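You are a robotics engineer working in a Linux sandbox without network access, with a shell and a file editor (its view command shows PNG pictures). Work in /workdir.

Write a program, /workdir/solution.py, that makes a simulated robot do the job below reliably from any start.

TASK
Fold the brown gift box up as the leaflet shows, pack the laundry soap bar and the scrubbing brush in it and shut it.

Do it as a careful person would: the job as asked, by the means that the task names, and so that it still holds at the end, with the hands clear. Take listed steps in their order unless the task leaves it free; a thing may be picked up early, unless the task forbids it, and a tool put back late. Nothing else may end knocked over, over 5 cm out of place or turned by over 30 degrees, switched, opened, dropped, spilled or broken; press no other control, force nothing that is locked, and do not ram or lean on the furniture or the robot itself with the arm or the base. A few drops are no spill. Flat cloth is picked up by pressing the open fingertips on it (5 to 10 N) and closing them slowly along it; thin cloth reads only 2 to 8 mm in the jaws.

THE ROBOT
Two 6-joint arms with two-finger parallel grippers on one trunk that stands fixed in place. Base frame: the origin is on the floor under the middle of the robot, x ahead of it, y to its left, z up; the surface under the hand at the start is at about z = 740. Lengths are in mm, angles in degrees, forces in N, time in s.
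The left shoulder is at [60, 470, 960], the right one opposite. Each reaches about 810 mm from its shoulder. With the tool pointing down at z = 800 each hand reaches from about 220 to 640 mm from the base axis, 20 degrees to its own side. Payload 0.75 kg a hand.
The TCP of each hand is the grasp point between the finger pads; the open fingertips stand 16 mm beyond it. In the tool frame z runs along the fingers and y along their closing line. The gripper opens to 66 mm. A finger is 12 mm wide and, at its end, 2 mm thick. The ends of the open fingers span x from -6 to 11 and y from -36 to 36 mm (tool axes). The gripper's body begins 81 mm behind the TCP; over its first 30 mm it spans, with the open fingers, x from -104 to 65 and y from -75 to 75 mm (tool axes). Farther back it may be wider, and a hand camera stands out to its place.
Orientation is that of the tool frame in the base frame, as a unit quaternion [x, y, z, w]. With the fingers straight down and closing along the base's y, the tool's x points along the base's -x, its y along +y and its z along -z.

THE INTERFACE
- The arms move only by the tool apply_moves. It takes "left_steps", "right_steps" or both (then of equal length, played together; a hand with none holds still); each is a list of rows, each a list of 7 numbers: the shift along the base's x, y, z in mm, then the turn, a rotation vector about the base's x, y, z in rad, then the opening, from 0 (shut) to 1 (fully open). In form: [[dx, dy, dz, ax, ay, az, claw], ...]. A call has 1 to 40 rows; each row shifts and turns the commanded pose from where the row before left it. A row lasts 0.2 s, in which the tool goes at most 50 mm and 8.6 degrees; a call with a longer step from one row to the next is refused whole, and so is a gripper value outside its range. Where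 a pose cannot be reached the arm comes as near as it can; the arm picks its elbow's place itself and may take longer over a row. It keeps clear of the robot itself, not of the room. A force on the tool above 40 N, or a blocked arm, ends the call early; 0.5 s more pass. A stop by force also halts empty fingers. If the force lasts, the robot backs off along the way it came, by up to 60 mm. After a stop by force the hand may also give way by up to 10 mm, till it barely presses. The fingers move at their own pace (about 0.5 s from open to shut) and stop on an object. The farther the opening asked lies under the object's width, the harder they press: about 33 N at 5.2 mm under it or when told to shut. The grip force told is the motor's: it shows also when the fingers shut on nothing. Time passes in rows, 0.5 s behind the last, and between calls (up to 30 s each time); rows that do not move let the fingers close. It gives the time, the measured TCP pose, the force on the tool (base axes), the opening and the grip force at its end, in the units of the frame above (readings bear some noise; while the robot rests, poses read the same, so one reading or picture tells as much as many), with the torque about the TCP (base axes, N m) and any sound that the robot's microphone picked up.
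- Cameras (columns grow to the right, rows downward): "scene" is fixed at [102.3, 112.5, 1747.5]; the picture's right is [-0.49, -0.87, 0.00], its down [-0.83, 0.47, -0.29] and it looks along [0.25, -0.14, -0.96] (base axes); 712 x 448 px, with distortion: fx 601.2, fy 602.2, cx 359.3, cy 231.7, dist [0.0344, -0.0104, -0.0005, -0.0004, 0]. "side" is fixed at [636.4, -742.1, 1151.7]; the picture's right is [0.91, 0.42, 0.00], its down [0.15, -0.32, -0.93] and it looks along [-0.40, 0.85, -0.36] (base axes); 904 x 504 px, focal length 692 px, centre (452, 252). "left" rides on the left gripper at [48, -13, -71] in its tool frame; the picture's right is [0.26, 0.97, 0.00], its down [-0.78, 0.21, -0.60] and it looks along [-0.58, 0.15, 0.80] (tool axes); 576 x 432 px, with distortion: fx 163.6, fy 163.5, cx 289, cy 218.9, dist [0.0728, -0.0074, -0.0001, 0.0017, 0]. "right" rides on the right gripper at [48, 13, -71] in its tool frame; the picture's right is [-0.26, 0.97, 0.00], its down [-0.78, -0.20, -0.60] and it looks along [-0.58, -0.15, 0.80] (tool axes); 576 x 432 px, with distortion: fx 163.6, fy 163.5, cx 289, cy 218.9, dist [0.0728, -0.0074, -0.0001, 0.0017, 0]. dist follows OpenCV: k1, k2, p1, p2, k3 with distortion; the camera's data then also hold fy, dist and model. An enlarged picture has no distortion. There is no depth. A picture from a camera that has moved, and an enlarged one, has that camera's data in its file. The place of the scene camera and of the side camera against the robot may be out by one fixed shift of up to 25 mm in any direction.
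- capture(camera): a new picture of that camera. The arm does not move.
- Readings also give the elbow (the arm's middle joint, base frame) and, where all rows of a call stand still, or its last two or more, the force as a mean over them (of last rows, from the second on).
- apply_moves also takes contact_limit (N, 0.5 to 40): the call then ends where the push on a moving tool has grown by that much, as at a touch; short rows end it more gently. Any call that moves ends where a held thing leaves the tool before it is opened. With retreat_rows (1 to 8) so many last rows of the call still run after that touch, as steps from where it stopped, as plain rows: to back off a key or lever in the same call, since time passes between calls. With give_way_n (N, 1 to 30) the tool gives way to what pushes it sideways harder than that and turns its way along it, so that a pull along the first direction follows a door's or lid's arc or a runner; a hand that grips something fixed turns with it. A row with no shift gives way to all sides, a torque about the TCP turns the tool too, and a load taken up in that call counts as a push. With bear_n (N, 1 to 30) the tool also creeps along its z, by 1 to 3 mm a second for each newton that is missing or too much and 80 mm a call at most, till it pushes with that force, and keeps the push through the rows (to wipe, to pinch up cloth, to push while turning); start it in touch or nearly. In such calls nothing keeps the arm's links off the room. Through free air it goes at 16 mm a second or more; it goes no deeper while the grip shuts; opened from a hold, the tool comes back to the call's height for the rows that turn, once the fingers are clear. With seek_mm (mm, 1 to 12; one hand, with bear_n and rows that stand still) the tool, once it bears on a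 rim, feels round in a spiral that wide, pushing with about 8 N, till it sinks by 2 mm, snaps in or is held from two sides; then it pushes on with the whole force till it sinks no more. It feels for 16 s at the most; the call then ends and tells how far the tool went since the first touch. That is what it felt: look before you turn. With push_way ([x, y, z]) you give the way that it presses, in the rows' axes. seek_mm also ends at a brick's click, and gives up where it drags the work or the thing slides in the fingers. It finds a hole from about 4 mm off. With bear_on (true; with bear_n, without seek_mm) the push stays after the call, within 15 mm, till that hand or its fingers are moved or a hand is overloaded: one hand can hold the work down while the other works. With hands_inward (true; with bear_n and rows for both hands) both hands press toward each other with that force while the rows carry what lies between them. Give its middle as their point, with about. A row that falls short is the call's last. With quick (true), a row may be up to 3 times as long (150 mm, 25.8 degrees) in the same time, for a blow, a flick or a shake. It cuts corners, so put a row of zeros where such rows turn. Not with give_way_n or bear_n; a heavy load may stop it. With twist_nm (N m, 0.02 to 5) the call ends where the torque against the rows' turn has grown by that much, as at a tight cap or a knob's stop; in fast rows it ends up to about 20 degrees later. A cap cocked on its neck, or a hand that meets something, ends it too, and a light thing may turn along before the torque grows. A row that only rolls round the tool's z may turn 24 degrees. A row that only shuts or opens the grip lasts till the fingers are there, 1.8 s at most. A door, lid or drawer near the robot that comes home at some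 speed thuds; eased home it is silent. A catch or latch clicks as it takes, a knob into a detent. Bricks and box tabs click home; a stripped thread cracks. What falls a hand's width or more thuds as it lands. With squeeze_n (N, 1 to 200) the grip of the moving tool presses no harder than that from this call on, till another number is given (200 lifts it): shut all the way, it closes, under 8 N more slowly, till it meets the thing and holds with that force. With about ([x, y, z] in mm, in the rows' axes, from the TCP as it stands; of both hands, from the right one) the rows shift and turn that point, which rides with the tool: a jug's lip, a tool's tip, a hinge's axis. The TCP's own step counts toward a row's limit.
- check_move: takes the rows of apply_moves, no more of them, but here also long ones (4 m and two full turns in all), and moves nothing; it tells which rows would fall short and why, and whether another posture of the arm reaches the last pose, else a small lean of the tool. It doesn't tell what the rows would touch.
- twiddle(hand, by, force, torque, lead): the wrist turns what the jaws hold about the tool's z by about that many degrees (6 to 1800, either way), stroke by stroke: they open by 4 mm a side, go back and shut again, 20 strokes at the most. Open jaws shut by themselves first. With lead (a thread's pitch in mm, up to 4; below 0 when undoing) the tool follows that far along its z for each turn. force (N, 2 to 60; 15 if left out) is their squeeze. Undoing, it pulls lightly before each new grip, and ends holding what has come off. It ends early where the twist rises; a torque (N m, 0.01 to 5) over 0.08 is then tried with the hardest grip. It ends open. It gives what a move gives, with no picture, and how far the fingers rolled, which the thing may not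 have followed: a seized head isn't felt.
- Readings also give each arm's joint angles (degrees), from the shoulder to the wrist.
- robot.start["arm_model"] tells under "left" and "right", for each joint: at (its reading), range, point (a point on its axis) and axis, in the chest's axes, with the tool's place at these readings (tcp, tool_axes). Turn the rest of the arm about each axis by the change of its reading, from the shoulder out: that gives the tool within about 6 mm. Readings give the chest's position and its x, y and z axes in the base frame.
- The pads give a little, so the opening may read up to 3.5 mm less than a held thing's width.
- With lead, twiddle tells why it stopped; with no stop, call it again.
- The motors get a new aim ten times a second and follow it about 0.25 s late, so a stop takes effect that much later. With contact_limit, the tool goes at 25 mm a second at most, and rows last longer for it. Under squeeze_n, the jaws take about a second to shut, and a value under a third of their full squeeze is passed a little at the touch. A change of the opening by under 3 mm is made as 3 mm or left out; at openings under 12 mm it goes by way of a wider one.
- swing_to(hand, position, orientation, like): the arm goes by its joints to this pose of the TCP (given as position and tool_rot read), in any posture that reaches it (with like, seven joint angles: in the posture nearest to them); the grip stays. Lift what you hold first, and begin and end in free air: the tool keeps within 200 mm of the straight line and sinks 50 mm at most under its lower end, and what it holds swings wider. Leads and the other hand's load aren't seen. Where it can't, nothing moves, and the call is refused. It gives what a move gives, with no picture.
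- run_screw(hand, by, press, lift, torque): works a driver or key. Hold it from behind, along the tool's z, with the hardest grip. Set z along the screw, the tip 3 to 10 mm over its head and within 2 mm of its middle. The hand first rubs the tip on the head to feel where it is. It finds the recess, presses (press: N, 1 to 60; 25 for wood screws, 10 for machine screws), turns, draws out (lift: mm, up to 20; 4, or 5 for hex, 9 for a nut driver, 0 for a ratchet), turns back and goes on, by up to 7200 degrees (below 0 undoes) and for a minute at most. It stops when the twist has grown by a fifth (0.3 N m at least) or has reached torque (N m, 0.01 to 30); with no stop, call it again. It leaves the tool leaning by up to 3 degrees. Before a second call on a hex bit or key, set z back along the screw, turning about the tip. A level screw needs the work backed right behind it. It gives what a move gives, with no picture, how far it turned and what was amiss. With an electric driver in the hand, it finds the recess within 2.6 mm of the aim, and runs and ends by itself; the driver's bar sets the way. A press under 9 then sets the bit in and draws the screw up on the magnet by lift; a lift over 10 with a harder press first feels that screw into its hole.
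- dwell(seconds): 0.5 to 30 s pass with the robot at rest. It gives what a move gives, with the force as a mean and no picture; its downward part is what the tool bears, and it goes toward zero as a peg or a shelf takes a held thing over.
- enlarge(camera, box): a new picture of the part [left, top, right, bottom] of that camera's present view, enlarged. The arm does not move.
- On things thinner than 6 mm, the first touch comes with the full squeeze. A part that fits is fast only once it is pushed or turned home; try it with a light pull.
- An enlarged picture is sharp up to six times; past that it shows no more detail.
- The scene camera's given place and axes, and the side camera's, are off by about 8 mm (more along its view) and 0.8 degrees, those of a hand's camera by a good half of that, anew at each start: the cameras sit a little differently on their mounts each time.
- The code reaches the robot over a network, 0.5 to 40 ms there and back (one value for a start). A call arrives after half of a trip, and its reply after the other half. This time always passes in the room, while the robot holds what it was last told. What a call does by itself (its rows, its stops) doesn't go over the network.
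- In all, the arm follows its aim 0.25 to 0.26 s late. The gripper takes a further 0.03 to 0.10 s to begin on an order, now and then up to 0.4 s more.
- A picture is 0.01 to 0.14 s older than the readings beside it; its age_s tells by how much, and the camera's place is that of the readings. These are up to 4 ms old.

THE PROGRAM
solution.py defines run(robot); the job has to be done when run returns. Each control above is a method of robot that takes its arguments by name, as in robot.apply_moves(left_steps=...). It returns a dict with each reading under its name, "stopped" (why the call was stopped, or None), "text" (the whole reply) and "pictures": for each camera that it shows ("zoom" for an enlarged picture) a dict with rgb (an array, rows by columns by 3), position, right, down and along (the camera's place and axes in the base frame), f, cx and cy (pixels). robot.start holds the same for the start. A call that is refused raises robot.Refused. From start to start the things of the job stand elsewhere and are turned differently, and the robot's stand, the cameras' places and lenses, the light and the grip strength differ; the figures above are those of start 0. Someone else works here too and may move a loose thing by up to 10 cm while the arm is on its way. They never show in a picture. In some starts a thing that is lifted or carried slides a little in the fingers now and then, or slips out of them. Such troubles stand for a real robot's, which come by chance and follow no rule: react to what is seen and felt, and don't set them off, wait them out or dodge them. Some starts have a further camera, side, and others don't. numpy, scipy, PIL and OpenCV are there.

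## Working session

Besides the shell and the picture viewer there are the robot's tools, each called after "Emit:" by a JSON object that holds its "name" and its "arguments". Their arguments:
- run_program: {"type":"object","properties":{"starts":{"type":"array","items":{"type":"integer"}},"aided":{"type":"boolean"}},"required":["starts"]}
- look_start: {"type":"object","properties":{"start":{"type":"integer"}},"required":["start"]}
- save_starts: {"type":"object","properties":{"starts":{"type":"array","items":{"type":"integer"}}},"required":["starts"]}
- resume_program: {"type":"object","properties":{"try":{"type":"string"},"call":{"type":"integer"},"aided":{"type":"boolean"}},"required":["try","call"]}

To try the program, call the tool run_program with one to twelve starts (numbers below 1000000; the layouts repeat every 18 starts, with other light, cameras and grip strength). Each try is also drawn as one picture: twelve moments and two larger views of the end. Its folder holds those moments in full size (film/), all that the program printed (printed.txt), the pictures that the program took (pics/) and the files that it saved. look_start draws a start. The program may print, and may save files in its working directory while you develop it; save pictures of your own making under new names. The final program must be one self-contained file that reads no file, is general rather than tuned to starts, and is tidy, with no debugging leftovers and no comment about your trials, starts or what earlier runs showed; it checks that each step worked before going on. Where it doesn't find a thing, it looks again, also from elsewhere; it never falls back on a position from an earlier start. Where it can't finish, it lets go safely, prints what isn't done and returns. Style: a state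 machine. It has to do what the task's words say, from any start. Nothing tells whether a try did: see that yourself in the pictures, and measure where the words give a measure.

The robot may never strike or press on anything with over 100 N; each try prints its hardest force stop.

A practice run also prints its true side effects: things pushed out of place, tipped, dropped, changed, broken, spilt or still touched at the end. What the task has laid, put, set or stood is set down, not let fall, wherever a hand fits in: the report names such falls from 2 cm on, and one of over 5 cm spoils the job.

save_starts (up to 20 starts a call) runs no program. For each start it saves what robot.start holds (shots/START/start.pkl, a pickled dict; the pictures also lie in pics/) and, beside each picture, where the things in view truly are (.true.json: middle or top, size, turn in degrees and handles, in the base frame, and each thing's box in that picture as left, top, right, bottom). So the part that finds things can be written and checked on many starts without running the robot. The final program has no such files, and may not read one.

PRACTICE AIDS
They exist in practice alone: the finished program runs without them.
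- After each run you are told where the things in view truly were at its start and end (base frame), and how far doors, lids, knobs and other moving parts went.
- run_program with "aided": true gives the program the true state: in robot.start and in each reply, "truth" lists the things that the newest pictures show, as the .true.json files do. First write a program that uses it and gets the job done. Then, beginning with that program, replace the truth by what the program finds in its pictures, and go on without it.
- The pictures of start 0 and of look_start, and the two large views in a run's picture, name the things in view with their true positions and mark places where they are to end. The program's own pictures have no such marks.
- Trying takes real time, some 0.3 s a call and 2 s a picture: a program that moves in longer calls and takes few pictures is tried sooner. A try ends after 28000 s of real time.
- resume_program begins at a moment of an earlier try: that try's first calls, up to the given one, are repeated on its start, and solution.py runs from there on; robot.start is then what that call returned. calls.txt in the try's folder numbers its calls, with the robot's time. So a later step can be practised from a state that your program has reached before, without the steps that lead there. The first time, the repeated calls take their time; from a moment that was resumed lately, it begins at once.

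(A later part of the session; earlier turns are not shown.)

Emit:
{"name": "run_program", "arguments": {"starts": [181,172,173,174,175,176,177,178,179,189,153,163], "aided": true}}

```text
start 181: the program ran to its end; ended at 1192 s after 836 calls; force stops 0; side effects: none; picture: runs/100_start181/film.png
truly, at the start (base frame, mm): brown gift box middle [353.0, 105.0, 741.0], turned 32.0 degrees; laundry soap bar middle [486.0, -139.0, 754.0], turned 98.0 degrees; brown gift box inside top [352.0, 107.0, 743.0], turned 32.0 degrees; scrubbing brush middle [595.0, -107.0, 755.0], turned -58.0 degrees; brown gift box back wall middle [297.0, 195.0, 741.0], turned to -0.0 degrees (shut 90.0, open 0.0); brown gift box left back ear middle [196.0, 129.0, 741.0], turned to 0.0 degrees (shut 90.0, open 0.0); brown gift box left side middle [251.0, 42.0, 741.0], turned to -0.0 degrees (shut 90.0, open 0.0); brown gift box right back ear middle [400.0, 256.0, 741.0], turned to 0.0 degrees (shut 90.0, open 0.0); brown gift box right side middle [454.0, 169.0, 741.0], turned to -0.0 degrees (shut 90.0, open 0.0); brown gift box lid middle [244.0, 280.0, 741.0], turned to 0.0 degrees (shut 90.0, open 0.0); brown gift box front wall middle [408.0, 16.0, 741.0], turned to -0.0 degrees (shut 90.0, open 0.0); brown gift box left lid wing middle [150.0, 225.0, 741.0], turned to 0.0 degrees (shut 90.0, open 0.0); brown gift box right lid wing middle [334.0, 340.0, 741.0], turned to 0.0 degrees (shut 90.0, open 0.0); brown gift box wall top middle [425.0, -11.0, 741.0], turned to -0.0 degrees (shut 90.0, open 0.0); brown gift box left front ear middle [305.0, -45.0, 741.0], turned to -0.0 degrees (shut 90.0, open 0.0); brown gift box right front ear middle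 [509.0, 82.0, 741.0], turned to -0.0 degrees (shut 90.0, open 0.0)
truly, at the end (base frame, mm): brown gift box middle [343.0, 76.0, 741.0], turned -138.0 degrees; laundry soap bar middle [326.0, 48.0, 757.0], turned 128.0 degrees; brown gift box inside top [344.0, 75.0, 743.0], turned -138.0 degrees; scrubbing brush middle [376.0, 77.0, 764.0], turned -67.0 degrees; brown gift box right lid wing middle [282.0, 14.0, 773.0], turned to 91.6 degrees (shut 90.0, open 0.0); brown gift box wall top middle [294.0, 130.0, 798.0], turned to 92.7 degrees (shut 90.0, open 0.0); brown gift box right side middle [276.0, 15.0, 770.0], turned to 91.2 degrees (shut 90.0, open 0.0); brown gift box right back ear middle [347.0, -20.0, 769.0], turned to 89.5 degrees (shut 90.0, open 0.0); brown gift box front wall middle [291.0, 133.0, 770.0], turned to 89.5 degrees (shut 90.0, open 0.0); brown gift box inner wall middle [296.0, 127.0, 770.0], turned to 86.6 degrees (shut 90.0, open 0.0); brown gift box left front ear middle [339.0, 172.0, 770.0], turned to 89.6 degrees (shut 90.0, open 0.0); brown gift box lid middle [348.0, 71.0, 795.0], turned to 94.7 degrees (shut 90.0, open 0.0); brown gift box lid flap middle [299.0, 124.0, 768.0], turned to 85.1 degrees (shut 90.0, open 0.0); brown gift box right front ear middle [248.0, 89.0, 769.0], turned to 89.6 degrees (shut 90.0, open 0.0); brown gift box back wall middle [395.0, 18.0, 770.0], turned to 87.9 degrees (shut 90.0, open 0.0); brown gift box left lid wing middle [410.0, 130.0, 773.0], turned to 92.6 degrees (shut 90.0, open 0.0)
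truly, parts that move: brown gift box back wall turns from 90 (shut) to 0 (open) degrees: -0 at the start, -1.3 to 90.4 on the way, 87.9 at the end; brown gift box left back ear turns from 90 (shut) to 0 (open) degrees: 0 at the start, -78.5 to 172 on the way, 89.1 at the end; brown gift box left side turns from 90 (shut) to 0 (open) degrees: -0 at the start, -0 to 161.4 on the way, 90.7 at the end; brown gift box right back ear turns from 90 (shut) to 0 (open) degrees: 0 at the start, -78.8 to 172 on the way, 89.5 at the end; brown gift box right side turns from 90 (shut) to 0 (open) degrees: -0 at the start, -0 to 161.4 on the way, 91.2 at the end; brown gift box lid turns from 90 (shut) to 0 (open) degrees: 0 at the start, -2.2 to 94.7 on the way, 94.7 at the end; brown gift box front wall turns from 90 (shut) to 0 (open) degrees: -0 at the start, -0.1 to 90.5 on the way, 89.5 at the end; brown gift box left lid wing turns from 90 (shut) to 0 (open) degrees: 0 at the start, 0 to 172 on the way, 92.6 at the end

start 172: the program ran to its end; ended at 1029 s after 756 calls; force stops 0; side effects: none; picture: runs/100_start172/film.png
truly, at the start (base frame, mm): brown gift box middle [368.0, 22.0, 741.0], turned -15.0 degrees; laundry soap bar middle [268.0, -358.0, 754.0], turned -53.0 degrees; brown gift box inside top [368.0, 24.0, 743.0], turned -15.0 degrees; scrubbing brush middle [529.0, -373.0, 755.0], turned 176.0 degrees; brown gift box left side middle [252.0, 53.0, 741.0], turned to 0.0 degrees (shut 90.0, open 0.0); brown gift box left back ear middle [279.0, 152.0, 741.0], turned to 0.0 degrees (shut 90.0, open 0.0); brown gift box left front ear middle [225.0, -46.0, 741.0], turned to -0.0 degrees (shut 90.0, open 0.0); brown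 gift box back wall middle [395.0, 124.0, 741.0], turned to -0.0 degrees (shut 90.0, open 0.0); brown gift box front wall middle [341.0, -80.0, 741.0], turned to -0.0 degrees (shut 90.0, open 0.0); brown gift box wall top middle [332.0, -110.0, 741.0], turned to -0.0 degrees (shut 90.0, open 0.0); brown gift box inner wall middle [324.0, -141.0, 741.0], turned to -0.0 degrees (shut 90.0, open 0.0); brown gift box right side middle [484.0, -9.0, 741.0], turned to -0.0 degrees (shut 90.0, open 0.0); brown gift box left lid wing middle [317.0, 252.0, 741.0], turned to 0.0 degrees (shut 90.0, open 0.0); brown gift box lid middle [421.0, 220.0, 741.0], turned to 0.0 degrees (shut 90.0, open 0.0); brown gift box right back ear middle [511.0, 90.0, 741.0], turned to 0.0 degrees (shut 90.0, open 0.0); brown gift box right front ear middle [457.0, -108.0, 741.0], turned to -0.0 degrees (shut 90.0, open 0.0)
truly, at the end (base frame, mm): brown gift box middle [356.0, -24.0, 741.0], turned -28.0 degrees; laundry soap bar middle [393.0, -24.0, 757.0], turned -117.0 degrees; brown gift box inside top [357.0, -22.0, 743.0], turned -28.0 degrees; scrubbing brush middle [334.0, 0.0, 758.0], turned -118.0 degrees; brown gift box wall top middle [322.0, -89.0, 798.0], turned to 91.3 degrees (shut 90.0, open 0.0); brown gift box left back ear middle [336.0, 70.0, 769.0], turned to 89.5 degrees (shut 90.0, open 0.0); brown gift box left lid wing middle [281.0, 21.0, 773.0], turned to 91.0 degrees (shut 90.0, open 0.0); brown gift box left side middle [275.0, 19.0, 770.0], turned to 91.3 degrees (shut 90.0, open 0.0); brown gift box front wall middle [320.0, -92.0, 770.0], turned to 89.5 degrees (shut 90.0, open 0.0); brown gift box inner wall middle [323.0, -85.0, 770.0], turned to 88.0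 degrees (shut 90.0, open 0.0); brown gift box left front ear middle [267.0, -60.0, 769.0], turned to 89.6 degrees (shut 90.0, open 0.0); brown gift box lid flap middle [326.0, -81.0, 768.0], turned to 85.0 degrees (shut 90.0, open 0.0); brown gift box lid middle [359.0, -17.0, 795.0], turned to 94.7 degrees (shut 90.0, open 0.0); brown gift box back wall middle [392.0, 45.0, 770.0], turned to 87.9 degrees (shut 90.0, open 0.0); brown gift box right front ear middle [376.0, -117.0, 769.0], turned to 89.6 degrees (shut 90.0, open 0.0); brown gift box right back ear middle [445.0, 13.0, 769.0], turned to 89.5 degrees (shut 90.0, open 0.0)
truly, parts that move: brown gift box left side turns from 90 (shut) to 0 (open) degrees: 0 at the start, 0 to 159.2 on the way, 91.3 at the end; brown gift box left back ear turns from 90 (shut) to 0 (open) degrees: 0 at the start, -72 to 172 on the way, 89.5 at the end; brown gift box left front ear turns from 90 (shut) to 0 (open) degrees: -0 at the start, -65.4 to 172 on the way, 89.6 at the end; brown gift box back wall turns from 90 (shut) to 0 (open) degrees: -0 at the start, -1.3 to 90.4 on the way, 87.9 at the end; brown gift box front wall turns from 90 (shut) to 0 (open) degrees: -0 at the start, -0.2 to 90.6 on the way, 89.5 at the end; brown gift box wall top turns from 90 (shut) to 0 (open) degrees: -0 at the start, -0.4 to 91.6 on the way, 91.3 at the end; brown gift box inner wall turns from 90 (shut) to 0 (open) degrees: -0 at the start, -0.2 to 111 on the way, 88 at the end; brown gift box right side turns from 90 (shut) to 0 (open) degrees: -0 at the start, -0 to 158.3 on the way, 91.1 at the end

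start 173: the program ran to its end; ended at 1197 s after 823 calls; force stops 0; side effects: none; picture: runs/100_start173/film.png
truly, at the start (base frame, mm): brown gift box middle [323.0, 115.0, 741.0], turned -170.0 degrees; laundry soap bar middle [389.0, -311.0, 754.0], turned 79.0 degrees; brown gift box inside top [323.0, 113.0, 743.0], turned -170.0 degrees; scrubbing brush middle [521.0, -266.0, 755.0], turned 75.0 degrees; brown gift box back wall middle [341.0, 11.0, 741.0], turned to -0.0 degrees (shut 90.0, open 0.0); brown gift box lid flap middle [374.0, -182.0, 741.0], turned to 0.0 degrees (shut 90.0, open 0.0); brown gift box left back ear middle [459.0, 34.0, 741.0], turned to 0.0 degrees (shut 90.0, open 0.0); brown gift box left side middle [441.0, 135.0, 741.0], turned to 0.0 degrees (shut 90.0, open 0.0); brown gift box right back ear middle [222.0, -7.0, 741.0], turned to 0.0 degrees (shut 90.0, open 0.0); brown gift box right side middle [204.0, 94.0, 741.0], turned to 0.0 degrees (shut 90.0, open 0.0); brown gift box lid middle [358.0, -88.0, 741.0], turned to 0.0 degrees (shut 90.0, open 0.0); brown gift box front wall middle [305.0, 218.0, 741.0], turned to -0.0 degrees (shut 90.0, open 0.0); brown gift box right lid wing middle [252.0, -110.0, 741.0], turned to 0.0 degrees (shut 90.0, open 0.0); brown gift box left lid wing middle [466.0, -72.0, 741.0], turned to 0.0 degrees (shut 90.0, open 0.0); brown gift box left front ear middle [423.0, 236.0, 741.0], turned to -0.0 degrees (shut 90.0, open 0.0); brown gift box wall top middle [299.0, 250.0, 741.0], turned to -0.0 degrees (shut 90.0, open 0.0)
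truly, at the end (base frame, mm): brown gift box middle [343.0, -12.0, 741.0], turned -150.0 degrees; laundry soap bar middle [322.0, -36.0, 757.0], turned -61.0 degrees; brown gift box inside top [343.0, -13.0, 743.0], turned -150.0 degrees; scrubbing brush middle [379.0, -6.0, 758.0], turned 120.0 degrees; brown gift box wall top middle [306.0, 52.0, 798.0], turned to 91.9 degrees (shut 90.0, open 0.0); brown gift box right back ear middle [326.0, -106.0, 770.0], turned to 89.5 degrees (shut 90.0, open 0.0); brown gift box right lid wing middle [271.0, -59.0, 773.0], turned to 93.8 degrees (shut 90.0, open 0.0); brown gift box right side middle [264.0, -57.0, 770.0], turned to 90.6 degrees (shut 90.0, open 0.0); brown gift box front wall middle [304.0, 55.0, 770.0], turned to 89.5 degrees (shut 90.0, open 0.0); brown gift box inner wall middle [308.0, 48.0, 770.0], turned to 87.4 degrees (shut 90.0, open 0.0); brown gift box lid flap middle [310.0, 45.0, 768.0], turned to 85.1 degrees (shut 90.0, open 0.0); brown gift box right front ear middle [252.0, 21.0, 770.0], turned to 89.6 degrees (shut 90.0, open 0.0); brown gift box left front ear middle [360.0, 83.0, 770.0], turned to 89.6 degrees (shut 90.0, open 0.0); brown gift box lid middle [346.0, -18.0, 795.0], turned to 94.7 degrees (shut 90.0, open 0.0); brown gift box back wall middle [381.0, -79.0, 770.0], turned to 87.9 degrees (shut 90.0, open 0.0); brown gift box left lid wing middle [419.0, 27.0, 773.0], turned to 94.7 degrees (shut 90.0, open 0.0)
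truly, parts that move: brown gift box back wall turns from 90 (shut) to 0 (open) degrees: -0 at the start, -1.4 to 90.5 on the way, 87.9 at the end; brown gift box lid flap turns from 90 (shut) to 0 (open) degrees: 0 at the start, 0 to 113.7 on the way, 85.1 at the end; brown gift box left back ear turns from 90 (shut) to 0 (open) degrees: 0 at the start, -78.8 to 172 on the way, 89.5 at the end; brown gift box left side turns from 90 (shut) to 0 (open) degrees: 0 at the start, 0 to 161.4 on the way, 90.1 at the end; brown gift box right back ear turns from 90 (shut) to 0 (open) degrees: 0 at the start, -71.3 to 172 on the way, 89.5 at the end; brown gift box right side turns from 90 (shut) to 0 (open) degrees: 0 at the start, 0 to 159 on the way, 90.6 at the end; brown gift box lid turns from 90 (shut) to 0 (open) degrees: 0 at the start, -3.6 to 94.7 on the way, 94.7 at the end; brown gift box front wall turns from 90 (shut) to 0 (open) degrees: -0 at the start, -0 to 90.6 on the way, 89.5 at the end

start 174: the program ran to its end; ended at 1091 s after 722 calls; force stops 0; side effects: none; picture: runs/100_start174/film.png
truly, at the start (base frame, mm): brown gift box middle [440.0, 101.0, 741.0], turned -1.0 degrees; laundry soap bar middle [421.0, -251.0, 754.0], turned -123.0 degrees; brown gift box inside top [440.0, 103.0, 743.0], turned -1.0 degrees; scrubbing brush middle [598.0, -252.0, 755.0], turned 65.0 degrees; brown gift box left back ear middle [323.0, 206.0, 741.0], turned to 0.0 degrees (shut 90.0, open 0.0); brown gift box back wall middle [443.0, 207.0, 741.0], turned to -0.0 degrees (shut 90.0, open 0.0); brown gift box left side middle [320.0, 104.0, 741.0], turned to 0.0 degrees (shut 90.0, open 0.0); brown gift box left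 lid wing middle [336.0, 312.0, 741.0], turned to 0.0 degrees (shut 90.0, open 0.0); brown gift box lid middle [445.0, 306.0, 741.0], turned to 0.0 degrees (shut 90.0, open 0.0); brown gift box left front ear middle [318.0, 1.0, 741.0], turned to -0.0 degrees (shut 90.0, open 0.0); brown gift box front wall middle [438.0, -4.0, 741.0], turned to -0.0 degrees (shut 90.0, open 0.0); brown gift box right back ear middle [562.0, 201.0, 741.0], turned to 0.0 degrees (shut 90.0, open 0.0); brown gift box right side middle [560.0, 99.0, 741.0], turned to -0.0 degrees (shut 90.0, open 0.0); brown gift box wall top middle [437.0, -36.0, 741.0], turned to -0.0 degrees (shut 90.0, open 0.0); brown gift box right lid wing middle [553.0, 308.0, 741.0], turned to 0.0 degrees (shut 90.0, open 0.0); brown gift box inner wall middle [437.0, -67.0, 741.0], turned to -0.0 degrees (shut 90.0, open 0.0)
truly, at the end (base frame, mm): brown gift box middle [388.0, 1.0, 741.0], turned -39.0 degrees; laundry soap bar middle [419.0, -13.0, 757.0], turned 53.0 degrees; brown gift box inside top [389.0, 2.0, 743.0], turned -39.0 degrees; scrubbing brush middle [370.0, 31.0, 758.0], turned 50.0 degrees; brown gift box wall top middle [342.0, -57.0, 798.0], turned to 91.6 degrees (shut 90.0, open 0.0); brown gift box left lid wing middle [323.0, 58.0, 773.0], turned to 92.1 degrees (shut 90.0, open 0.0); brown gift box left side middle [316.0, 58.0, 770.0], turned to 89.9 degrees (shut 90.0, open 0.0); brown gift box left back ear middle [385.0, 97.0, 770.0], turned to 89.5 degrees (shut 90.0, open 0.0); brown gift box front wall middle [340.0, -59.0, 770.0], turned to 89.5 degrees (shut 90.0, open 0.0); brown gift box inner wall middle [344.0, -54.0, 770.0], turned to 87.7 degrees (shut 90.0,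 open 0.0); brown gift box right front ear middle [390.0, -95.0, 769.0], turned to 89.6 degrees (shut 90.0, open 0.0); brown gift box lid flap middle [347.0, -50.0, 768.0], turned to 85.1 degrees (shut 90.0, open 0.0); brown gift box left front ear middle [293.0, -18.0, 770.0], turned to 89.6 degrees (shut 90.0, open 0.0); brown gift box lid middle [392.0, 6.0, 795.0], turned to 94.7 degrees (shut 90.0, open 0.0); brown gift box back wall middle [436.0, 61.0, 770.0], turned to 88.0 degrees (shut 90.0, open 0.0); brown gift box right lid wing middle [457.0, -49.0, 773.0], turned to 95.3 degrees (shut 90.0, open 0.0)
truly, parts that move: brown gift box left back ear turns from 90 (shut) to 0 (open) degrees: 0 at the start, -65.5 to 172 on the way, 89.5 at the end; brown gift box back wall turns from 90 (shut) to 0 (open) degrees: -0 at the start, -1.4 to 90.5 on the way, 88 at the end; brown gift box left side turns from 90 (shut) to 0 (open) degrees: 0 at the start, 0 to 159.1 on the way, 89.9 at the end; brown gift box left lid wing turns from 90 (shut) to 0 (open) degrees: 0 at the start, 0 to 172 on the way, 92.1 at the end; brown gift box lid turns from 90 (shut) to 0 (open) degrees: 0 at the start, -0.6 to 94.7 on the way, 94.7 at the end; brown gift box left front ear turns from 90 (shut) to 0 (open) degrees: -0 at the start, -71 to 172 on the way, 89.6 at the end; brown gift box front wall turns from 90 (shut) to 0 (open) degrees: -0 at the start, -0.1 to 90.6 on the way, 89.5 at the end; brown gift box right back ear turns from 90 (shut) to 0 (open) degrees: 0 at the start, -63.4 to 172 on the way, 91 at the end

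start 175: the program ran to its end; ended at 1245 s after 892 calls; force stops 0; side effects: none; picture: runs/100_start175/film.png
truly, at the start (base frame, mm): brown gift box middle [284.0, 198.0, 741.0], turned -167.0 degrees; laundry soap bar middle [520.0, -171.0, 754.0], turned -135.0 degrees; brown gift box inside top [284.0, 196.0, 743.0], turned -167.0 degrees; scrubbing brush middle [571.0, 114.0, 755.0], turned 113.0 degrees; brown gift box left side middle [401.0, 225.0, 741.0], turned to -0.0 degrees (shut 90.0, open 0.0); brown gift box lid middle [330.0, -2.0, 741.0], turned to -0.0 degrees (shut 90.0, open 0.0); brown gift box left front ear middle [377.0, 325.0, 741.0], turned to -0.0 degrees (shut 90.0, open 0.0); brown gift box right lid wing middle [225.0, -30.0, 741.0], turned to 0.0 degrees (shut 90.0, open 0.0); brown gift box front wall middle [260.0, 300.0, 741.0], turned to -0.0 degrees (shut 90.0, open 0.0); brown gift box lid flap middle [351.0, -95.0, 741.0], turned to 0.0 degrees (shut 90.0, open 0.0); brown gift box left back ear middle [424.0, 125.0, 741.0], turned to 0.0 degrees (shut 90.0, open 0.0); brown gift box wall top middle [253.0, 332.0, 741.0], turned to -0.0 degrees (shut 90.0, open 0.0); brown gift box back wall middle [307.0, 95.0, 741.0], turned to -0.0 degrees (shut 90.0, open 0.0); brown gift box right back ear middle [190.0, 71.0, 741.0], turned to 0.0 degrees (shut 90.0, open 0.0); brown gift box inner wall middle [246.0, 362.0, 741.0], turned to -0.0 degrees (shut 90.0, open 0.0); brown gift box left lid wing middle [436.0, 19.0, 741.0], turned to 0.0 degrees (shut 90.0, open 0.0)
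truly, at the end (base frame, mm): brown gift box middle [376.0, 69.0, 741.0], turned -15.0 degrees; laundry soap bar middle [420.0, 65.0, 757.0], turned -107.0 degrees; brown gift box inside top [376.0, 71.0, 743.0], turned -15.0 degrees; scrubbing brush middle [350.0, 79.0, 758.0], turned 76.0 degrees; brown gift box wall top middle [356.0, -2.0, 799.0], turned to 89.6 degrees (shut 90.0, open 0.0); brown gift box left back ear middle [336.0, 156.0, 769.0], turned to 89.5 degrees (shut 90.0, open 0.0); brown gift box left lid wing middle [294.0, 97.0, 773.0], turned to 90.7 degrees (shut 90.0, open 0.0); brown gift box left side middle [288.0, 93.0, 770.0], turned to 91.3 degrees (shut 90.0, open 0.0); brown gift box left front ear middle [297.0, 15.0, 769.0], turned to 89.6 degrees (shut 90.0, open 0.0); brown gift box front wall middle [356.0, -5.0, 770.0], turned to 89.5 degrees (shut 90.0, open 0.0); brown gift box inner wall middle [357.0, 2.0, 770.0], turned to 89.7 degrees (shut 90.0, open 0.0); brown gift box lid flap middle [359.0, 6.0, 768.0], turned to 85.1 degrees (shut 90.0, open 0.0); brown gift box lid middle [378.0, 76.0, 795.0], turned to 94.7 degrees (shut 90.0, open 0.0); brown gift box back wall middle [397.0, 144.0, 770.0], turned to 87.9 degrees (shut 90.0, open 0.0); brown gift box right front ear middle [416.0, -18.0, 770.0], turned to 89.6 degrees (shut 90.0, open 0.0); brown gift box right back ear middle [455.0, 123.0, 770.0], turned to 89.5 degrees (shut 90.0, open 0.0)
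truly, parts that move: brown gift box left side turns from 90 (shut) to 0 (open) degrees: -0 at the start, -0 to 150.2 on the way, 91.3 at the end; brown gift box lid turns from 90 (shut) to 0 (open) degrees: -0 at the start, -0.6 to 94.7 on the way, 94.7 at the end; brown gift box left front ear turns from 90 (shut) to 0 (open) degrees: -0 at the start, -31.6 to 172 on the way, 89.6 at the end; brown gift box right lid wing turns from 90 (shut) to 0 (open) degrees: 0 at the start, 0 to 172 on the way, 95.3 at the end; brown gift box front wall turns from 90 (shut) to 0 (open) degrees: -0 at the start, -1.1 to 90.5 on the way, 89.5 at the end; brown gift box lid flap turns from 90 (shut) to 0 (open) degrees: 0 at the start, 0 to 107.3 on the way, 85.1 at the end; brown gift box left back ear turns from 90 (shut) to 0 (open) degrees: 0 at the start, -31.8 to 172 on the way, 89.5 at the end; brown gift box wall top turns from 90 (shut) to 0 (open) degrees: -0 at the start, -0 to 98.1 on the way, 89.6 at the end

start 176: the program ran to its end; ended at 1318 s after 964 calls; force stops 0; side effects: none; picture: runs/100_start176/film.png
truly, at the start (base frame, mm): brown gift box middle [313.0, 175.0, 741.0], turned 18.0 degrees; laundry soap bar middle [611.0, -104.0, 754.0], turned 79.0 degrees; brown gift box inside top [313.0, 177.0, 743.0], turned 18.0 degrees; scrubbing brush middle [538.0, 77.0, 755.0], turned 39.0 degrees; brown gift box right side middle [428.0, 212.0, 741.0], turned to -0.0 degrees (shut 90.0, open 0.0); brown gift box back wall middle [281.0, 275.0, 741.0], turned to -0.0 degrees (shut 90.0, open 0.0); brown gift box right back ear middle [396.0, 310.0, 741.0], turned to 0.0 degrees (shut 90.0, open 0.0); brown gift box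 front wall middle [346.0, 75.0, 741.0], turned to -0.0 degrees (shut 90.0, open 0.0); brown gift box right front ear middle [459.0, 115.0, 741.0], turned to -0.0 degrees (shut 90.0, open 0.0); brown gift box left side middle [199.0, 138.0, 741.0], turned to 0.0 degrees (shut 90.0, open 0.0); brown gift box wall top middle [356.0, 45.0, 741.0], turned to -0.0 degrees (shut 90.0, open 0.0); brown gift box lid middle [250.0, 371.0, 741.0], turned to 0.0 degrees (shut 90.0, open 0.0); brown gift box right lid wing middle [352.0, 407.0, 741.0], turned to 0.0 degrees (shut 90.0, open 0.0); brown gift box left back ear middle [167.0, 236.0, 741.0], turned to 0.0 degrees (shut 90.0, open 0.0); brown gift box inner wall middle [365.0, 15.0, 741.0], turned to -0.0 degrees (shut 90.0, open 0.0); brown gift box left front ear middle [231.0, 41.0, 741.0], turned to -0.0 degrees (shut 90.0, open 0.0)
truly, at the end (base frame, mm): brown gift box middle [407.0, 24.0, 741.0], turned -9.0 degrees; laundry soap bar middle [451.0, 23.0, 757.0], turned 78.0 degrees; brown gift box inside top [407.0, 26.0, 743.0], turned -9.0 degrees; scrubbing brush middle [380.0, 21.0, 758.0], turned -100.0 degrees; brown gift box wall top middle [395.0, -48.0, 799.0], turned to 90.4 degrees (shut 90.0, open 0.0); brown gift box left back ear middle [357.0, 107.0, 770.0], turned to 90.3 degrees (shut 90.0, open 0.0); brown gift box left front ear middle [333.0, -38.0, 770.0], turned to 89.6 degrees (shut 90.0, open 0.0); brown gift box left lid wing middle [323.0, 42.0, 774.0], turned to 94.3 degrees (shut 90.0, open 0.0); brown gift box left side middle [316.0, 39.0, 770.0], turned to 89.7 degrees (shut 90.0, open 0.0); brown gift box front wall middle [394.0, -51.0, 770.0], turned to 89.5 degrees (shut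 90.0, open 0.0); brown gift box inner wall middle [395.0, -44.0, 770.0], turned to 88.9 degrees (shut 90.0, open 0.0); brown gift box lid flap middle [396.0, -40.0, 770.0], turned to 85.8 degrees (shut 90.0, open 0.0); brown gift box back wall middle [419.0, 101.0, 770.0], turned to 88.0 degrees (shut 90.0, open 0.0); brown gift box lid middle [408.0, 31.0, 796.0], turned to 94.0 degrees (shut 90.0, open 0.0); brown gift box right front ear middle [456.0, -58.0, 770.0], turned to 89.6 degrees (shut 90.0, open 0.0); brown gift box right back ear middle [480.0, 87.0, 770.0], turned to 89.5 degrees (shut 90.0, open 0.0)
truly, parts that move: brown gift box right side turns from 90 (shut) to 0 (open) degrees: -0 at the start, -0 to 149.3 on the way, 89.3 at the end; brown gift box back wall turns from 90 (shut) to 0 (open) degrees: -0 at the start, -1.5 to 90.4 on the way, 88 at the end; brown gift box right back ear turns from 90 (shut) to 0 (open) degrees: 0 at the start, -28.2 to 172 on the way, 89.5 at the end; brown gift box front wall turns from 90 (shut) to 0 (open) degrees: -0 at the start, -0.1 to 90.7 on the way, 89.5 at the end; brown gift box right front ear turns from 90 (shut) to 0 (open) degrees: -0 at the start, -28.1 to 172 on the way, 89.6 at the end; brown gift box left side turns from 90 (shut) to 0 (open) degrees: 0 at the start, 0 to 161 on the way, 89.7 at the end; brown gift box wall top turns from 90 (shut) to 0 (open) degrees: -0 at the start, -0 to 96.5 on the way, 90.4 at the end; brown gift box lid turns from 90 (shut) to 0 (open) degrees: 0 at the start, -1.2 to 94 on the way, 94 at the end

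start 177: the program ran to its end; ended at 1074 s after 800 calls; force stops 0; side effects: none; picture: runs/100_start177/film.png
truly, at the start (base frame, mm): brown gift box middle [398.0, 58.0, 741.0], turned 38.0 degrees; laundry soap bar middle [357.0, -330.0, 754.0], turned 12.0 degrees; brown gift box inside top [397.0, 60.0, 743.0], turned 38.0 degrees; scrubbing brush middle [336.0, -225.0, 755.0], turned 8.0 degrees; brown gift box back wall middle [333.0, 141.0, 741.0], turned to -0.0 degrees (shut 90.0, open 0.0); brown gift box left side middle [303.0, -16.0, 741.0], turned to 0.0 degrees (shut 90.0, open 0.0); brown gift box left back ear middle [240.0, 65.0, 741.0], turned to 0.0 degrees (shut 90.0, open 0.0); brown gift box right side middle [493.0, 133.0, 741.0], turned to -0.0 degrees (shut 90.0, open 0.0); brown gift box front wall middle [463.0, -24.0, 741.0], turned to -0.0 degrees (shut 90.0, open 0.0); brown gift box right back ear middle [429.0, 213.0, 741.0], turned to 0.0 degrees (shut 90.0, open 0.0); brown gift box lid middle [271.0, 220.0, 741.0], turned to -0.0 degrees (shut 90.0, open 0.0); brown gift box left front ear middle [367.0, -96.0, 741.0], turned to -0.0 degrees (shut 90.0, open 0.0); brown gift box left lid wing middle [184.0, 156.0, 741.0], turned to 0.0 degrees (shut 90.0, open 0.0); brown gift box wall top middle [483.0, -50.0, 741.0], turned to -0.0 degrees (shut 90.0, open 0.0); brown gift box right lid wing middle [355.0, 290.0, 741.0], turned to 0.0 degrees (shut 90.0, open 0.0); brown gift box right front ear middle [556.0, 52.0, 741.0], turned to -0.0 degrees (shut 90.0, open 0.0)
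truly, at the end (base frame, mm): brown gift box middle [384.0, 12.0, 741.0], turned -39.0 degrees; laundry soap bar middle [421.0, 2.0, 757.0], turned 50.0 degrees; brown gift box inside top [385.0, 14.0, 743.0], turned -39.0 degrees; scrubbing brush middle [366.0, 41.0, 758.0], turned -128.0 degrees; brown gift box wall top middle [338.0, -45.0, 798.0], turned to 90.7 degrees (shut 90.0, open 0.0); brown gift box left lid wing middle [321.0, 69.0, 773.0], turned to 95.7 degrees (shut 90.0, open 0.0); brown gift box left side middle [313.0, 70.0, 770.0], turned to 91.2 degrees (shut 90.0, open 0.0); brown gift box front wall middle [336.0, -47.0, 770.0], turned to 89.5 degrees (shut 90.0, open 0.0); brown gift box inner wall middle [340.0, -42.0, 770.0], turned to 88.6 degrees (shut 90.0, open 0.0); brown gift box right front ear middle [385.0, -83.0, 769.0], turned to 89.6 degrees (shut 90.0, open 0.0); brown gift box left back ear middle [382.0, 108.0, 769.0], turned to 89.5 degrees (shut 90.0, open 0.0); brown gift box lid flap middle [343.0, -38.0, 768.0], turned to 85.1 degrees (shut 90.0, open 0.0); brown gift box left front ear middle [290.0, -6.0, 769.0], turned to 89.6 degrees (shut 90.0, open 0.0); brown gift box lid middle [388.0, 18.0, 795.0], turned to 94.7 degrees (shut 90.0, open 0.0); brown gift box back wall middle [433.0, 73.0, 770.0], turned to 87.9 degrees (shut 90.0, open 0.0); brown gift box right lid wing middle [453.0, -38.0, 773.0], turned to 95.3 degrees (shut 90.0, open 0.0)
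truly, parts that move: brown gift box back wall turns from 90 (shut) to 0 (open) degrees: -0 at the start, -1.3 to 90.5 on the way, 87.9 at the end; brown gift box left side turns from 90 (shut) to 0 (open) degrees: 0 at the start, 0 to 161.1 on the way, 91.2 at the end; brown gift box left back ear turns from 90 (shut) to 0 (open) degrees: 0 at the start, -77.7 to 172 on the way, 89.5 at the end; brown gift box right side turns from 90 (shut) to 0 (open) degrees: -0 at the start, -0 to 161.5 on the way, 91.3 at the end; brown gift box front wall turns from 90 (shut) to 0 (open) degrees: -0 at the start, -0.9 to 90.6 on the way, 89.5 at the end; brown gift box right back ear turns from 90 (shut) to 0 (open) degrees: 0 at the start, -78.9 to 172 on the way, 89.5 at the end; brown gift box lid turns from 90 (shut) to 0 (open) degrees: -0 at the start, -0.6 to 94.7 on the way, 94.7 at the end; brown gift box left front ear turns from 90 (shut) to 0 (open) degrees: -0 at the start, -77.7 to 172 on the way, 89.6 at the end

start 178: the program ran to its end; ended at 1060 s after 747 calls; force stops 0; side effects: none; picture: runs/100_start178/film.png
truly, at the start (base frame, mm): brown gift box middle [358.0, 32.0, 741.0], turned 2.0 degrees; laundry soap bar middle [393.0, -266.0, 754.0], turned 144.0 degrees; brown gift box inside top [358.0, 34.0, 743.0], turned 2.0 degrees; scrubbing brush middle [552.0, -363.0, 755.0], turned 79.0 degrees; brown gift box back wall middle [355.0, 137.0, 741.0], turned to -0.0 degrees (shut 90.0, open 0.0); brown gift box left side middle [237.0, 29.0, 741.0], turned to -0.0 degrees (shut 90.0, open 0.0); brown gift box right side middle [478.0, 35.0, 741.0], turned to -0.0 degrees (shut 90.0, open 0.0); brown gift box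 front wall middle [360.0, -73.0, 741.0], turned to -0.0 degrees (shut 90.0, open 0.0); brown gift box left back ear middle [235.0, 132.0, 741.0], turned to 0.0 degrees (shut 90.0, open 0.0); brown gift box right back ear middle [475.0, 138.0, 741.0], turned to 0.0 degrees (shut 90.0, open 0.0); brown gift box wall top middle [361.0, -105.0, 741.0], turned to -0.0 degrees (shut 90.0, open 0.0); brown gift box left front ear middle [240.0, -74.0, 741.0], turned to -0.0 degrees (shut 90.0, open 0.0); brown gift box lid middle [352.0, 237.0, 741.0], turned to 0.0 degrees (shut 90.0, open 0.0); brown gift box right front ear middle [480.0, -67.0, 741.0], turned to -0.0 degrees (shut 90.0, open 0.0); brown gift box inner wall middle [362.0, -136.0, 741.0], turned to -0.0 degrees (shut 90.0, open 0.0); brown gift box left lid wing middle [243.0, 238.0, 741.0], turned to 0.0 degrees (shut 90.0, open 0.0)
truly, at the end (base frame, mm): brown gift box middle [400.0, 42.0, 741.0], turned -21.0 degrees; laundry soap bar middle [436.0, 33.0, 757.0], turned -110.0 degrees; brown gift box inside top [400.0, 43.0, 743.0], turned -21.0 degrees; scrubbing brush middle [374.0, 67.0, 758.0], turned 65.0 degrees; brown gift box wall top middle [374.0, -27.0, 798.0], turned to 90.9 degrees (shut 90.0, open 0.0); brown gift box left back ear middle [368.0, 132.0, 770.0], turned to 89.5 degrees (shut 90.0, open 0.0); brown gift box left lid wing middle [321.0, 77.0, 773.0], turned to 91.7 degrees (shut 90.0, open 0.0); brown gift box left side middle [314.0, 74.0, 770.0], turned to 90.2 degrees (shut 90.0, open 0.0); brown gift box left front ear middle [316.0, -5.0, 770.0], turned to 89.6 degrees (shut 90.0, open 0.0); brown gift box front wall middle [372.0, -30.0, 770.0], turned to 89.5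 degrees (shut 90.0, open 0.0); brown gift box inner wall middle [375.0, -24.0, 770.0], turned to 88.4 degrees (shut 90.0, open 0.0); brown gift box lid flap middle [377.0, -19.0, 768.0], turned to 85.1 degrees (shut 90.0, open 0.0); brown gift box lid middle [402.0, 48.0, 795.0], turned to 94.7 degrees (shut 90.0, open 0.0); brown gift box back wall middle [427.0, 114.0, 770.0], turned to 87.9 degrees (shut 90.0, open 0.0); brown gift box right front ear middle [431.0, -49.0, 769.0], turned to 89.6 degrees (shut 90.0, open 0.0); brown gift box right back ear middle [483.0, 88.0, 769.0], turned to 89.5 degrees (shut 90.0, open 0.0)
truly, parts that move: brown gift box back wall turns from 90 (shut) to 0 (open) degrees: -0 at the start, -1.6 to 90.5 on the way, 87.9 at the end; brown gift box left side turns from 90 (shut) to 0 (open) degrees: -0 at the start, -0 to 161.2 on the way, 90.2 at the end; brown gift box right side turns from 90 (shut) to 0 (open) degrees: -0 at the start, -0 to 159.1 on the way, 91.2 at the end; brown gift box front wall turns from 90 (shut) to 0 (open) degrees: -0 at the start, -0.2 to 90.6 on the way, 89.5 at the end; brown gift box left back ear turns from 90 (shut) to 0 (open) degrees: 0 at the start, -78.2 to 172 on the way, 89.5 at the end; brown gift box right back ear turns from 90 (shut) to 0 (open) degrees: 0 at the start, -64.5 to 172 on the way, 89.5 at the end; brown gift box wall top turns from 90 (shut) to 0 (open) degrees: -0 at the start, -1.1 to 97.3 on the way, 90.9 at the end; brown gift box left front ear turns from 90 (shut) to 0 (open) degrees: -0 at the start, -76.5 to 172 on the way, 89.6 at the end

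start 179: the program ran to its end; ended at 1135 s after 779 calls; force stops 1, the hardest at 40 N; side effects: none; picture: runs/100_start179/film.png
truly, at the start (base frame, mm): brown gift box middle [349.0, 199.0, 741.0], turned 74.0 degrees; laundry soap bar middle [448.0, -23.0, 754.0], turned -142.0 degrees; brown gift box inside top [348.0, 199.0, 743.0], turned 74.0 degrees; scrubbing brush middle [604.0, -97.0, 755.0], turned -167.0 degrees; brown gift box right side middle [383.0, 314.0, 741.0], turned to -0.0 degrees (shut 90.0, open 0.0); brown gift box right front ear middle [481.0, 285.0, 741.0], turned to -0.0 degrees (shut 90.0, open 0.0); brown gift box right back ear middle [284.0, 342.0, 741.0], turned to 0.0 degrees (shut 90.0, open 0.0); brown gift box left side middle [316.0, 83.0, 741.0], turned to 0.0 degrees (shut 90.0, open 0.0); leaflet middle [496.0, 563.0, 873.0], turned -43.0 degrees; brown gift box front wall middle [451.0, 169.0, 741.0], turned to -0.0 degrees (shut 90.0, open 0.0); brown gift box left back ear middle [218.0, 112.0, 741.0], turned to 0.0 degrees (shut 90.0, open 0.0); brown gift box left front ear middle [415.0, 55.0, 741.0], turned to -0.0 degrees (shut 90.0, open 0.0); brown gift box wall top middle [481.0, 161.0, 741.0], turned to -0.0 degrees (shut 90.0, open 0.0); brown gift box back wall middle [248.0, 228.0, 741.0], turned to -0.0 degrees (shut 90.0, open 0.0); brown gift box inner wall middle [511.0, 152.0, 741.0], turned to -0.0 degrees (shut 90.0, open 0.0); brown gift box right lid wing middle [179.0, 361.0, 741.0], turned to 0.0 degrees (shut 90.0, open 0.0)
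truly, at the end (base frame, mm): brown gift box middle [411.0, 33.0, 741.0], turned -20.0 degrees; laundry soap bar middle [453.0, 26.0, 757.0], turned -107.0 degrees; scrubbing brush middle [389.0, 53.0, 758.0], turned -112.0 degrees; brown gift box wall top middle [386.0, -36.0, 798.0], turned to 94.1 degrees (shut 90.0, open 0.0); brown gift box left back ear middle [379.0, 123.0, 769.0], turned to 89.5 degrees (shut 90.0, open 0.0); brown gift box left lid wing middle [332.0, 67.0, 773.0], turned to 92.6 degrees (shut 90.0, open 0.0); brown gift box left side middle [326.0, 64.0, 770.0], turned to 91.3 degrees (shut 90.0, open 0.0); brown gift box left front ear middle [328.0, -15.0, 769.0], turned to 89.6 degrees (shut 90.0, open 0.0); brown gift box front wall middle [385.0, -39.0, 770.0], turned to 89.5 degrees (shut 90.0, open 0.0); brown gift box inner wall middle [387.0, -33.0, 770.0], turned to 85.2 degrees (shut 90.0, open 0.0); brown gift box lid flap middle [389.0, -28.0, 768.0], turned to 85.1 degrees (shut 90.0, open 0.0); brown gift box lid middle [414.0, 39.0, 795.0], turned to 94.7 degrees (shut 90.0, open 0.0); brown gift box back wall middle [438.0, 106.0, 770.0], turned to 87.9 degrees (shut 90.0, open 0.0); brown gift box right front ear middle [444.0, -57.0, 769.0], turned to 89.6 degrees (shut 90.0, open 0.0); brown gift box right back ear middle [494.0, 81.0, 769.0], turned to 89.5 degrees (shut 90.0, open 0.0); brown gift box right lid wing middle [494.0, 7.0, 773.0], turned to 91.9 degrees (shut 90.0, open 0.0)
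truly, parts that move: brown gift box right side turns from 90 (shut) to 0 (open) degrees: -0 at the start, -0 to 161.3 on the way, 91.3 at the end; brown gift box right front ear turns from 90 (shut) to 0 (open) degrees: -0 at the start, -78.4 to 172 on the way, 89.6 at the end; brown gift box right back ear turns from 90 (shut) to 0 (open) degrees: 0 at the start, -78.4 to 171.6 on the way, 89.5 at the end; brown gift box left side turns from 90 (shut) to 0 (open) degrees: 0 at the start, 0 to 161.1 on the way, 91.3 at the end; brown gift box front wall turns from 90 (shut) to 0 (open) degrees: -0 at the start, -0.1 to 90.5 on the way, 89.5 at the end; brown gift box left back ear turns from 90 (shut) to 0 (open) degrees: 0 at the start, -77.8 to 172 on the way, 89.5 at the end; brown gift box left front ear turns from 90 (shut) to 0 (open) degrees: -0 at the start, -76.4 to 172 on the way, 89.6 at the end; brown gift box wall top turns from 90 (shut) to 0 (open) degrees: -0 at the start, -0 to 97.6 on the way, 94.1 at the end

start 189: the program ran to its end; ended at 1148 s after 782 calls; force stops 0; side effects: none; picture: runs/100_start189/film.png
truly, at the start (base frame, mm): brown gift box middle [405.0, 123.0, 741.0], turned 78.0 degrees; laundry soap bar middle [567.0, -108.0, 754.0], turned -90.0 degrees; brown gift box inside top [403.0, 124.0, 743.0], turned 78.0 degrees; scrubbing brush middle [696.0, -182.0, 755.0], turned 119.0 degrees; brown gift box back wall middle [302.0, 146.0, 741.0], turned to -0.0 degrees (shut 90.0, open 0.0); brown gift box left back ear middle [279.0, 28.0, 741.0], turned to 0.0 degrees (shut 90.0, open 0.0); brown gift box left side middle [379.0, 6.0, 741.0], turned to 0.0 degrees (shut 90.0, open 0.0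); brown gift box lid middle [204.0, 167.0, 741.0], turned to -0.0 degrees (shut 90.0, open 0.0); brown gift box right back ear middle [330.0, 262.0, 741.0], turned to 0.0 degrees (shut 90.0, open 0.0); brown gift box left lid wing middle [178.0, 62.0, 741.0], turned to 0.0 degrees (shut 90.0, open 0.0); brown gift box right side middle [431.0, 241.0, 741.0], turned to -0.0 degrees (shut 90.0, open 0.0); brown gift box front wall middle [508.0, 101.0, 741.0], turned to -0.0 degrees (shut 90.0, open 0.0); brown gift box right lid wing middle [224.0, 274.0, 741.0], turned to 0.0 degrees (shut 90.0, open 0.0); brown gift box left front ear middle [479.0, -16.0, 741.0], turned to -0.0 degrees (shut 90.0, open 0.0); brown gift box wall top middle [539.0, 94.0, 741.0], turned to -0.0 degrees (shut 90.0, open 0.0); brown gift box lid flap middle [111.0, 188.0, 741.0], turned to 0.0 degrees (shut 90.0, open 0.0)
truly, at the end (base frame, mm): brown gift box middle [390.0, 20.0, 741.0], turned -19.0 degrees; laundry soap bar middle [431.0, 18.0, 757.0], turned -110.0 degrees; brown gift box inside top [391.0, 22.0, 743.0], turned -19.0 degrees; scrubbing brush middle [363.0, 33.0, 758.0], turned -109.0 degrees; brown gift box wall top middle [367.0, -49.0, 798.0], turned to 94.1 degrees (shut 90.0, open 0.0); brown gift box left back ear middle [356.0, 110.0, 769.0], turned to 89.5 degrees (shut 90.0, open 0.0); brown gift box left lid wing middle [310.0, 53.0, 773.0], turned to 91.6 degrees (shut 90.0, open 0.0); brown gift box left side middle [304.0, 50.0, 770.0], turned to 91.2 degrees (shut 90.0, open 0.0); brown gift box left front ear middle [308.0, -29.0, 769.0], turned to 89.6 degrees (shut 90.0, open 0.0); brown gift box front wall middle [366.0, -52.0, 770.0], turned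 to 89.5 degrees (shut 90.0, open 0.0); brown gift box inner wall middle [368.0, -45.0, 770.0], turned to 85.2 degrees (shut 90.0, open 0.0); brown gift box lid flap middle [369.0, -41.0, 768.0], turned to 85.2 degrees (shut 90.0, open 0.0); brown gift box lid middle [393.0, 27.0, 795.0], turned to 94.6 degrees (shut 90.0, open 0.0); brown gift box back wall middle [416.0, 94.0, 770.0], turned to 87.9 degrees (shut 90.0, open 0.0); brown gift box right front ear middle [425.0, -69.0, 770.0], turned to 89.6 degrees (shut 90.0, open 0.0); brown gift box right back ear middle [473.0, 70.0, 770.0], turned to 89.5 degrees (shut 90.0, open 0.0)
truly, parts that move: brown gift box back wall turns from 90 (shut) to 0 (open) degrees: -0 at the start, -0.7 to 90.4 on the way, 87.9 at the end; brown gift box left back ear turns from 90 (shut) to 0 (open) degrees: 0 at the start, -32 to 172 on the way, 89.5 at the end; brown gift box left side turns from 90 (shut) to 0 (open) degrees: 0 at the start, 0 to 150 on the way, 91.2 at the end; brown gift box lid turns from 90 (shut) to 0 (open) degrees: -0 at the start, -0.6 to 94.6 on the way, 94.6 at the end; brown gift box right back ear turns from 90 (shut) to 0 (open) degrees: 0 at the start, -77.8 to 172 on the way, 89.5 at the end; brown gift box left lid wing turns from 90 (shut) to 0 (open) degrees: 0 at the start, 0 to 172 on the way, 91.6 at the end; brown gift box right side turns from 90 (shut) to 0 (open) degrees: -0 at the start, -0 to 161.1 on the way, 90 at the end; brown gift box front wall turns from 90 (shut) to 0 (open) degrees: -0 at the start, -0.1 to 90.5 on the way, 89.5 at the end

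start 153: the program ran to its end; ended at 1172 s after 837 calls; force stops 0; side effects: none; picture: runs/100_start153/film.png
truly, at the start (base frame, mm): brown gift box middle [405.0, 123.0, 741.0], turned 78.0 degrees; laundry soap bar middle [567.0, -108.0, 754.0], turned -90.0 degrees; brown gift box inside top [403.0, 124.0, 743.0], turned 78.0 degrees; scrubbing brush middle [696.0, -181.0, 755.0], turned 119.0 degrees; brown gift box back wall middle [302.0, 146.0, 741.0], turned to -0.0 degrees (shut 90.0, open 0.0); brown gift box lid middle [204.0, 167.0, 741.0], turned to -0.0 degrees (shut 90.0, open 0.0); brown gift box right back ear middle [330.0, 262.0, 741.0], turned to 0.0 degrees (shut 90.0, open 0.0); brown gift box left back ear middle [279.0, 28.0, 741.0], turned to 0.0 degrees (shut 90.0, open 0.0); brown gift box right side middle [431.0, 241.0, 741.0], turned to -0.0 degrees (shut 90.0, open 0.0); brown gift box left side middle [379.0, 6.0, 741.0], turned to 0.0 degrees (shut 90.0, open 0.0); brown gift box right lid wing middle [224.0, 274.0, 741.0], turned to 0.0 degrees (shut 90.0, open 0.0); brown gift box left lid wing middle [178.0, 62.0, 741.0], turned to 0.0 degrees (shut 90.0, open 0.0); brown gift box front wall middle [508.0, 101.0, 741.0], turned to -0.0 degrees (shut 90.0, open 0.0); brown gift box lid flap middle [111.0, 188.0, 741.0], turned to 0.0 degrees (shut 90.0, open 0.0); brown gift box right front ear middle [531.0, 219.0, 741.0], turned to -0.0 degrees (shut 90.0, open 0.0); brown gift box wall top middle [539.0, 94.0, 741.0], turned to -0.0 degrees (shut 90.0, open 0.0)
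truly, at the end (base frame, mm): brown gift box middle [384.0, -11.0, 741.0], turned -145.0 degrees; laundry soap bar middle [362.0, -30.0, 757.0], turned -56.0 degrees; brown gift box inside top [385.0, -13.0, 743.0], turned -145.0 degrees; scrubbing brush middle [423.0, -4.0, 758.0], turned 125.0 degrees; brown gift box wall top middle [342.0, 49.0, 798.0], turned to 92.1 degrees (shut 90.0, open 0.0); brown gift box right lid wing middle [316.0, -64.0, 773.0], turned to 93.3 degrees (shut 90.0, open 0.0); brown gift box right side middle [309.0, -64.0, 770.0], turned to 89.7 degrees (shut 90.0, open 0.0); brown gift box right back ear middle [375.0, -107.0, 770.0], turned to 89.5 degrees (shut 90.0, open 0.0); brown gift box front wall middle [340.0, 52.0, 770.0], turned to 89.5 degrees (shut 90.0, open 0.0); brown gift box inner wall middle [344.0, 46.0, 770.0], turned to 87.2 degrees (shut 90.0, open 0.0); brown gift box lid flap middle [347.0, 42.0, 768.0], turned to 85.1 degrees (shut 90.0, open 0.0); brown gift box right front ear middle [291.0, 13.0, 770.0], turned to 89.6 degrees (shut 90.0, open 0.0); brown gift box left front ear middle [393.0, 84.0, 770.0], turned to 89.6 degrees (shut 90.0, open 0.0); brown gift box lid middle [388.0, -17.0, 795.0], turned to 94.7 degrees (shut 90.0, open 0.0); brown gift box back wall middle [428.0, -75.0, 770.0], turned to 87.9 degrees (shut 90.0, open 0.0); brown gift box left lid wing middle [457.0, 34.0, 773.0], turned to 93.0 degrees (shut 90.0, open 0.0)
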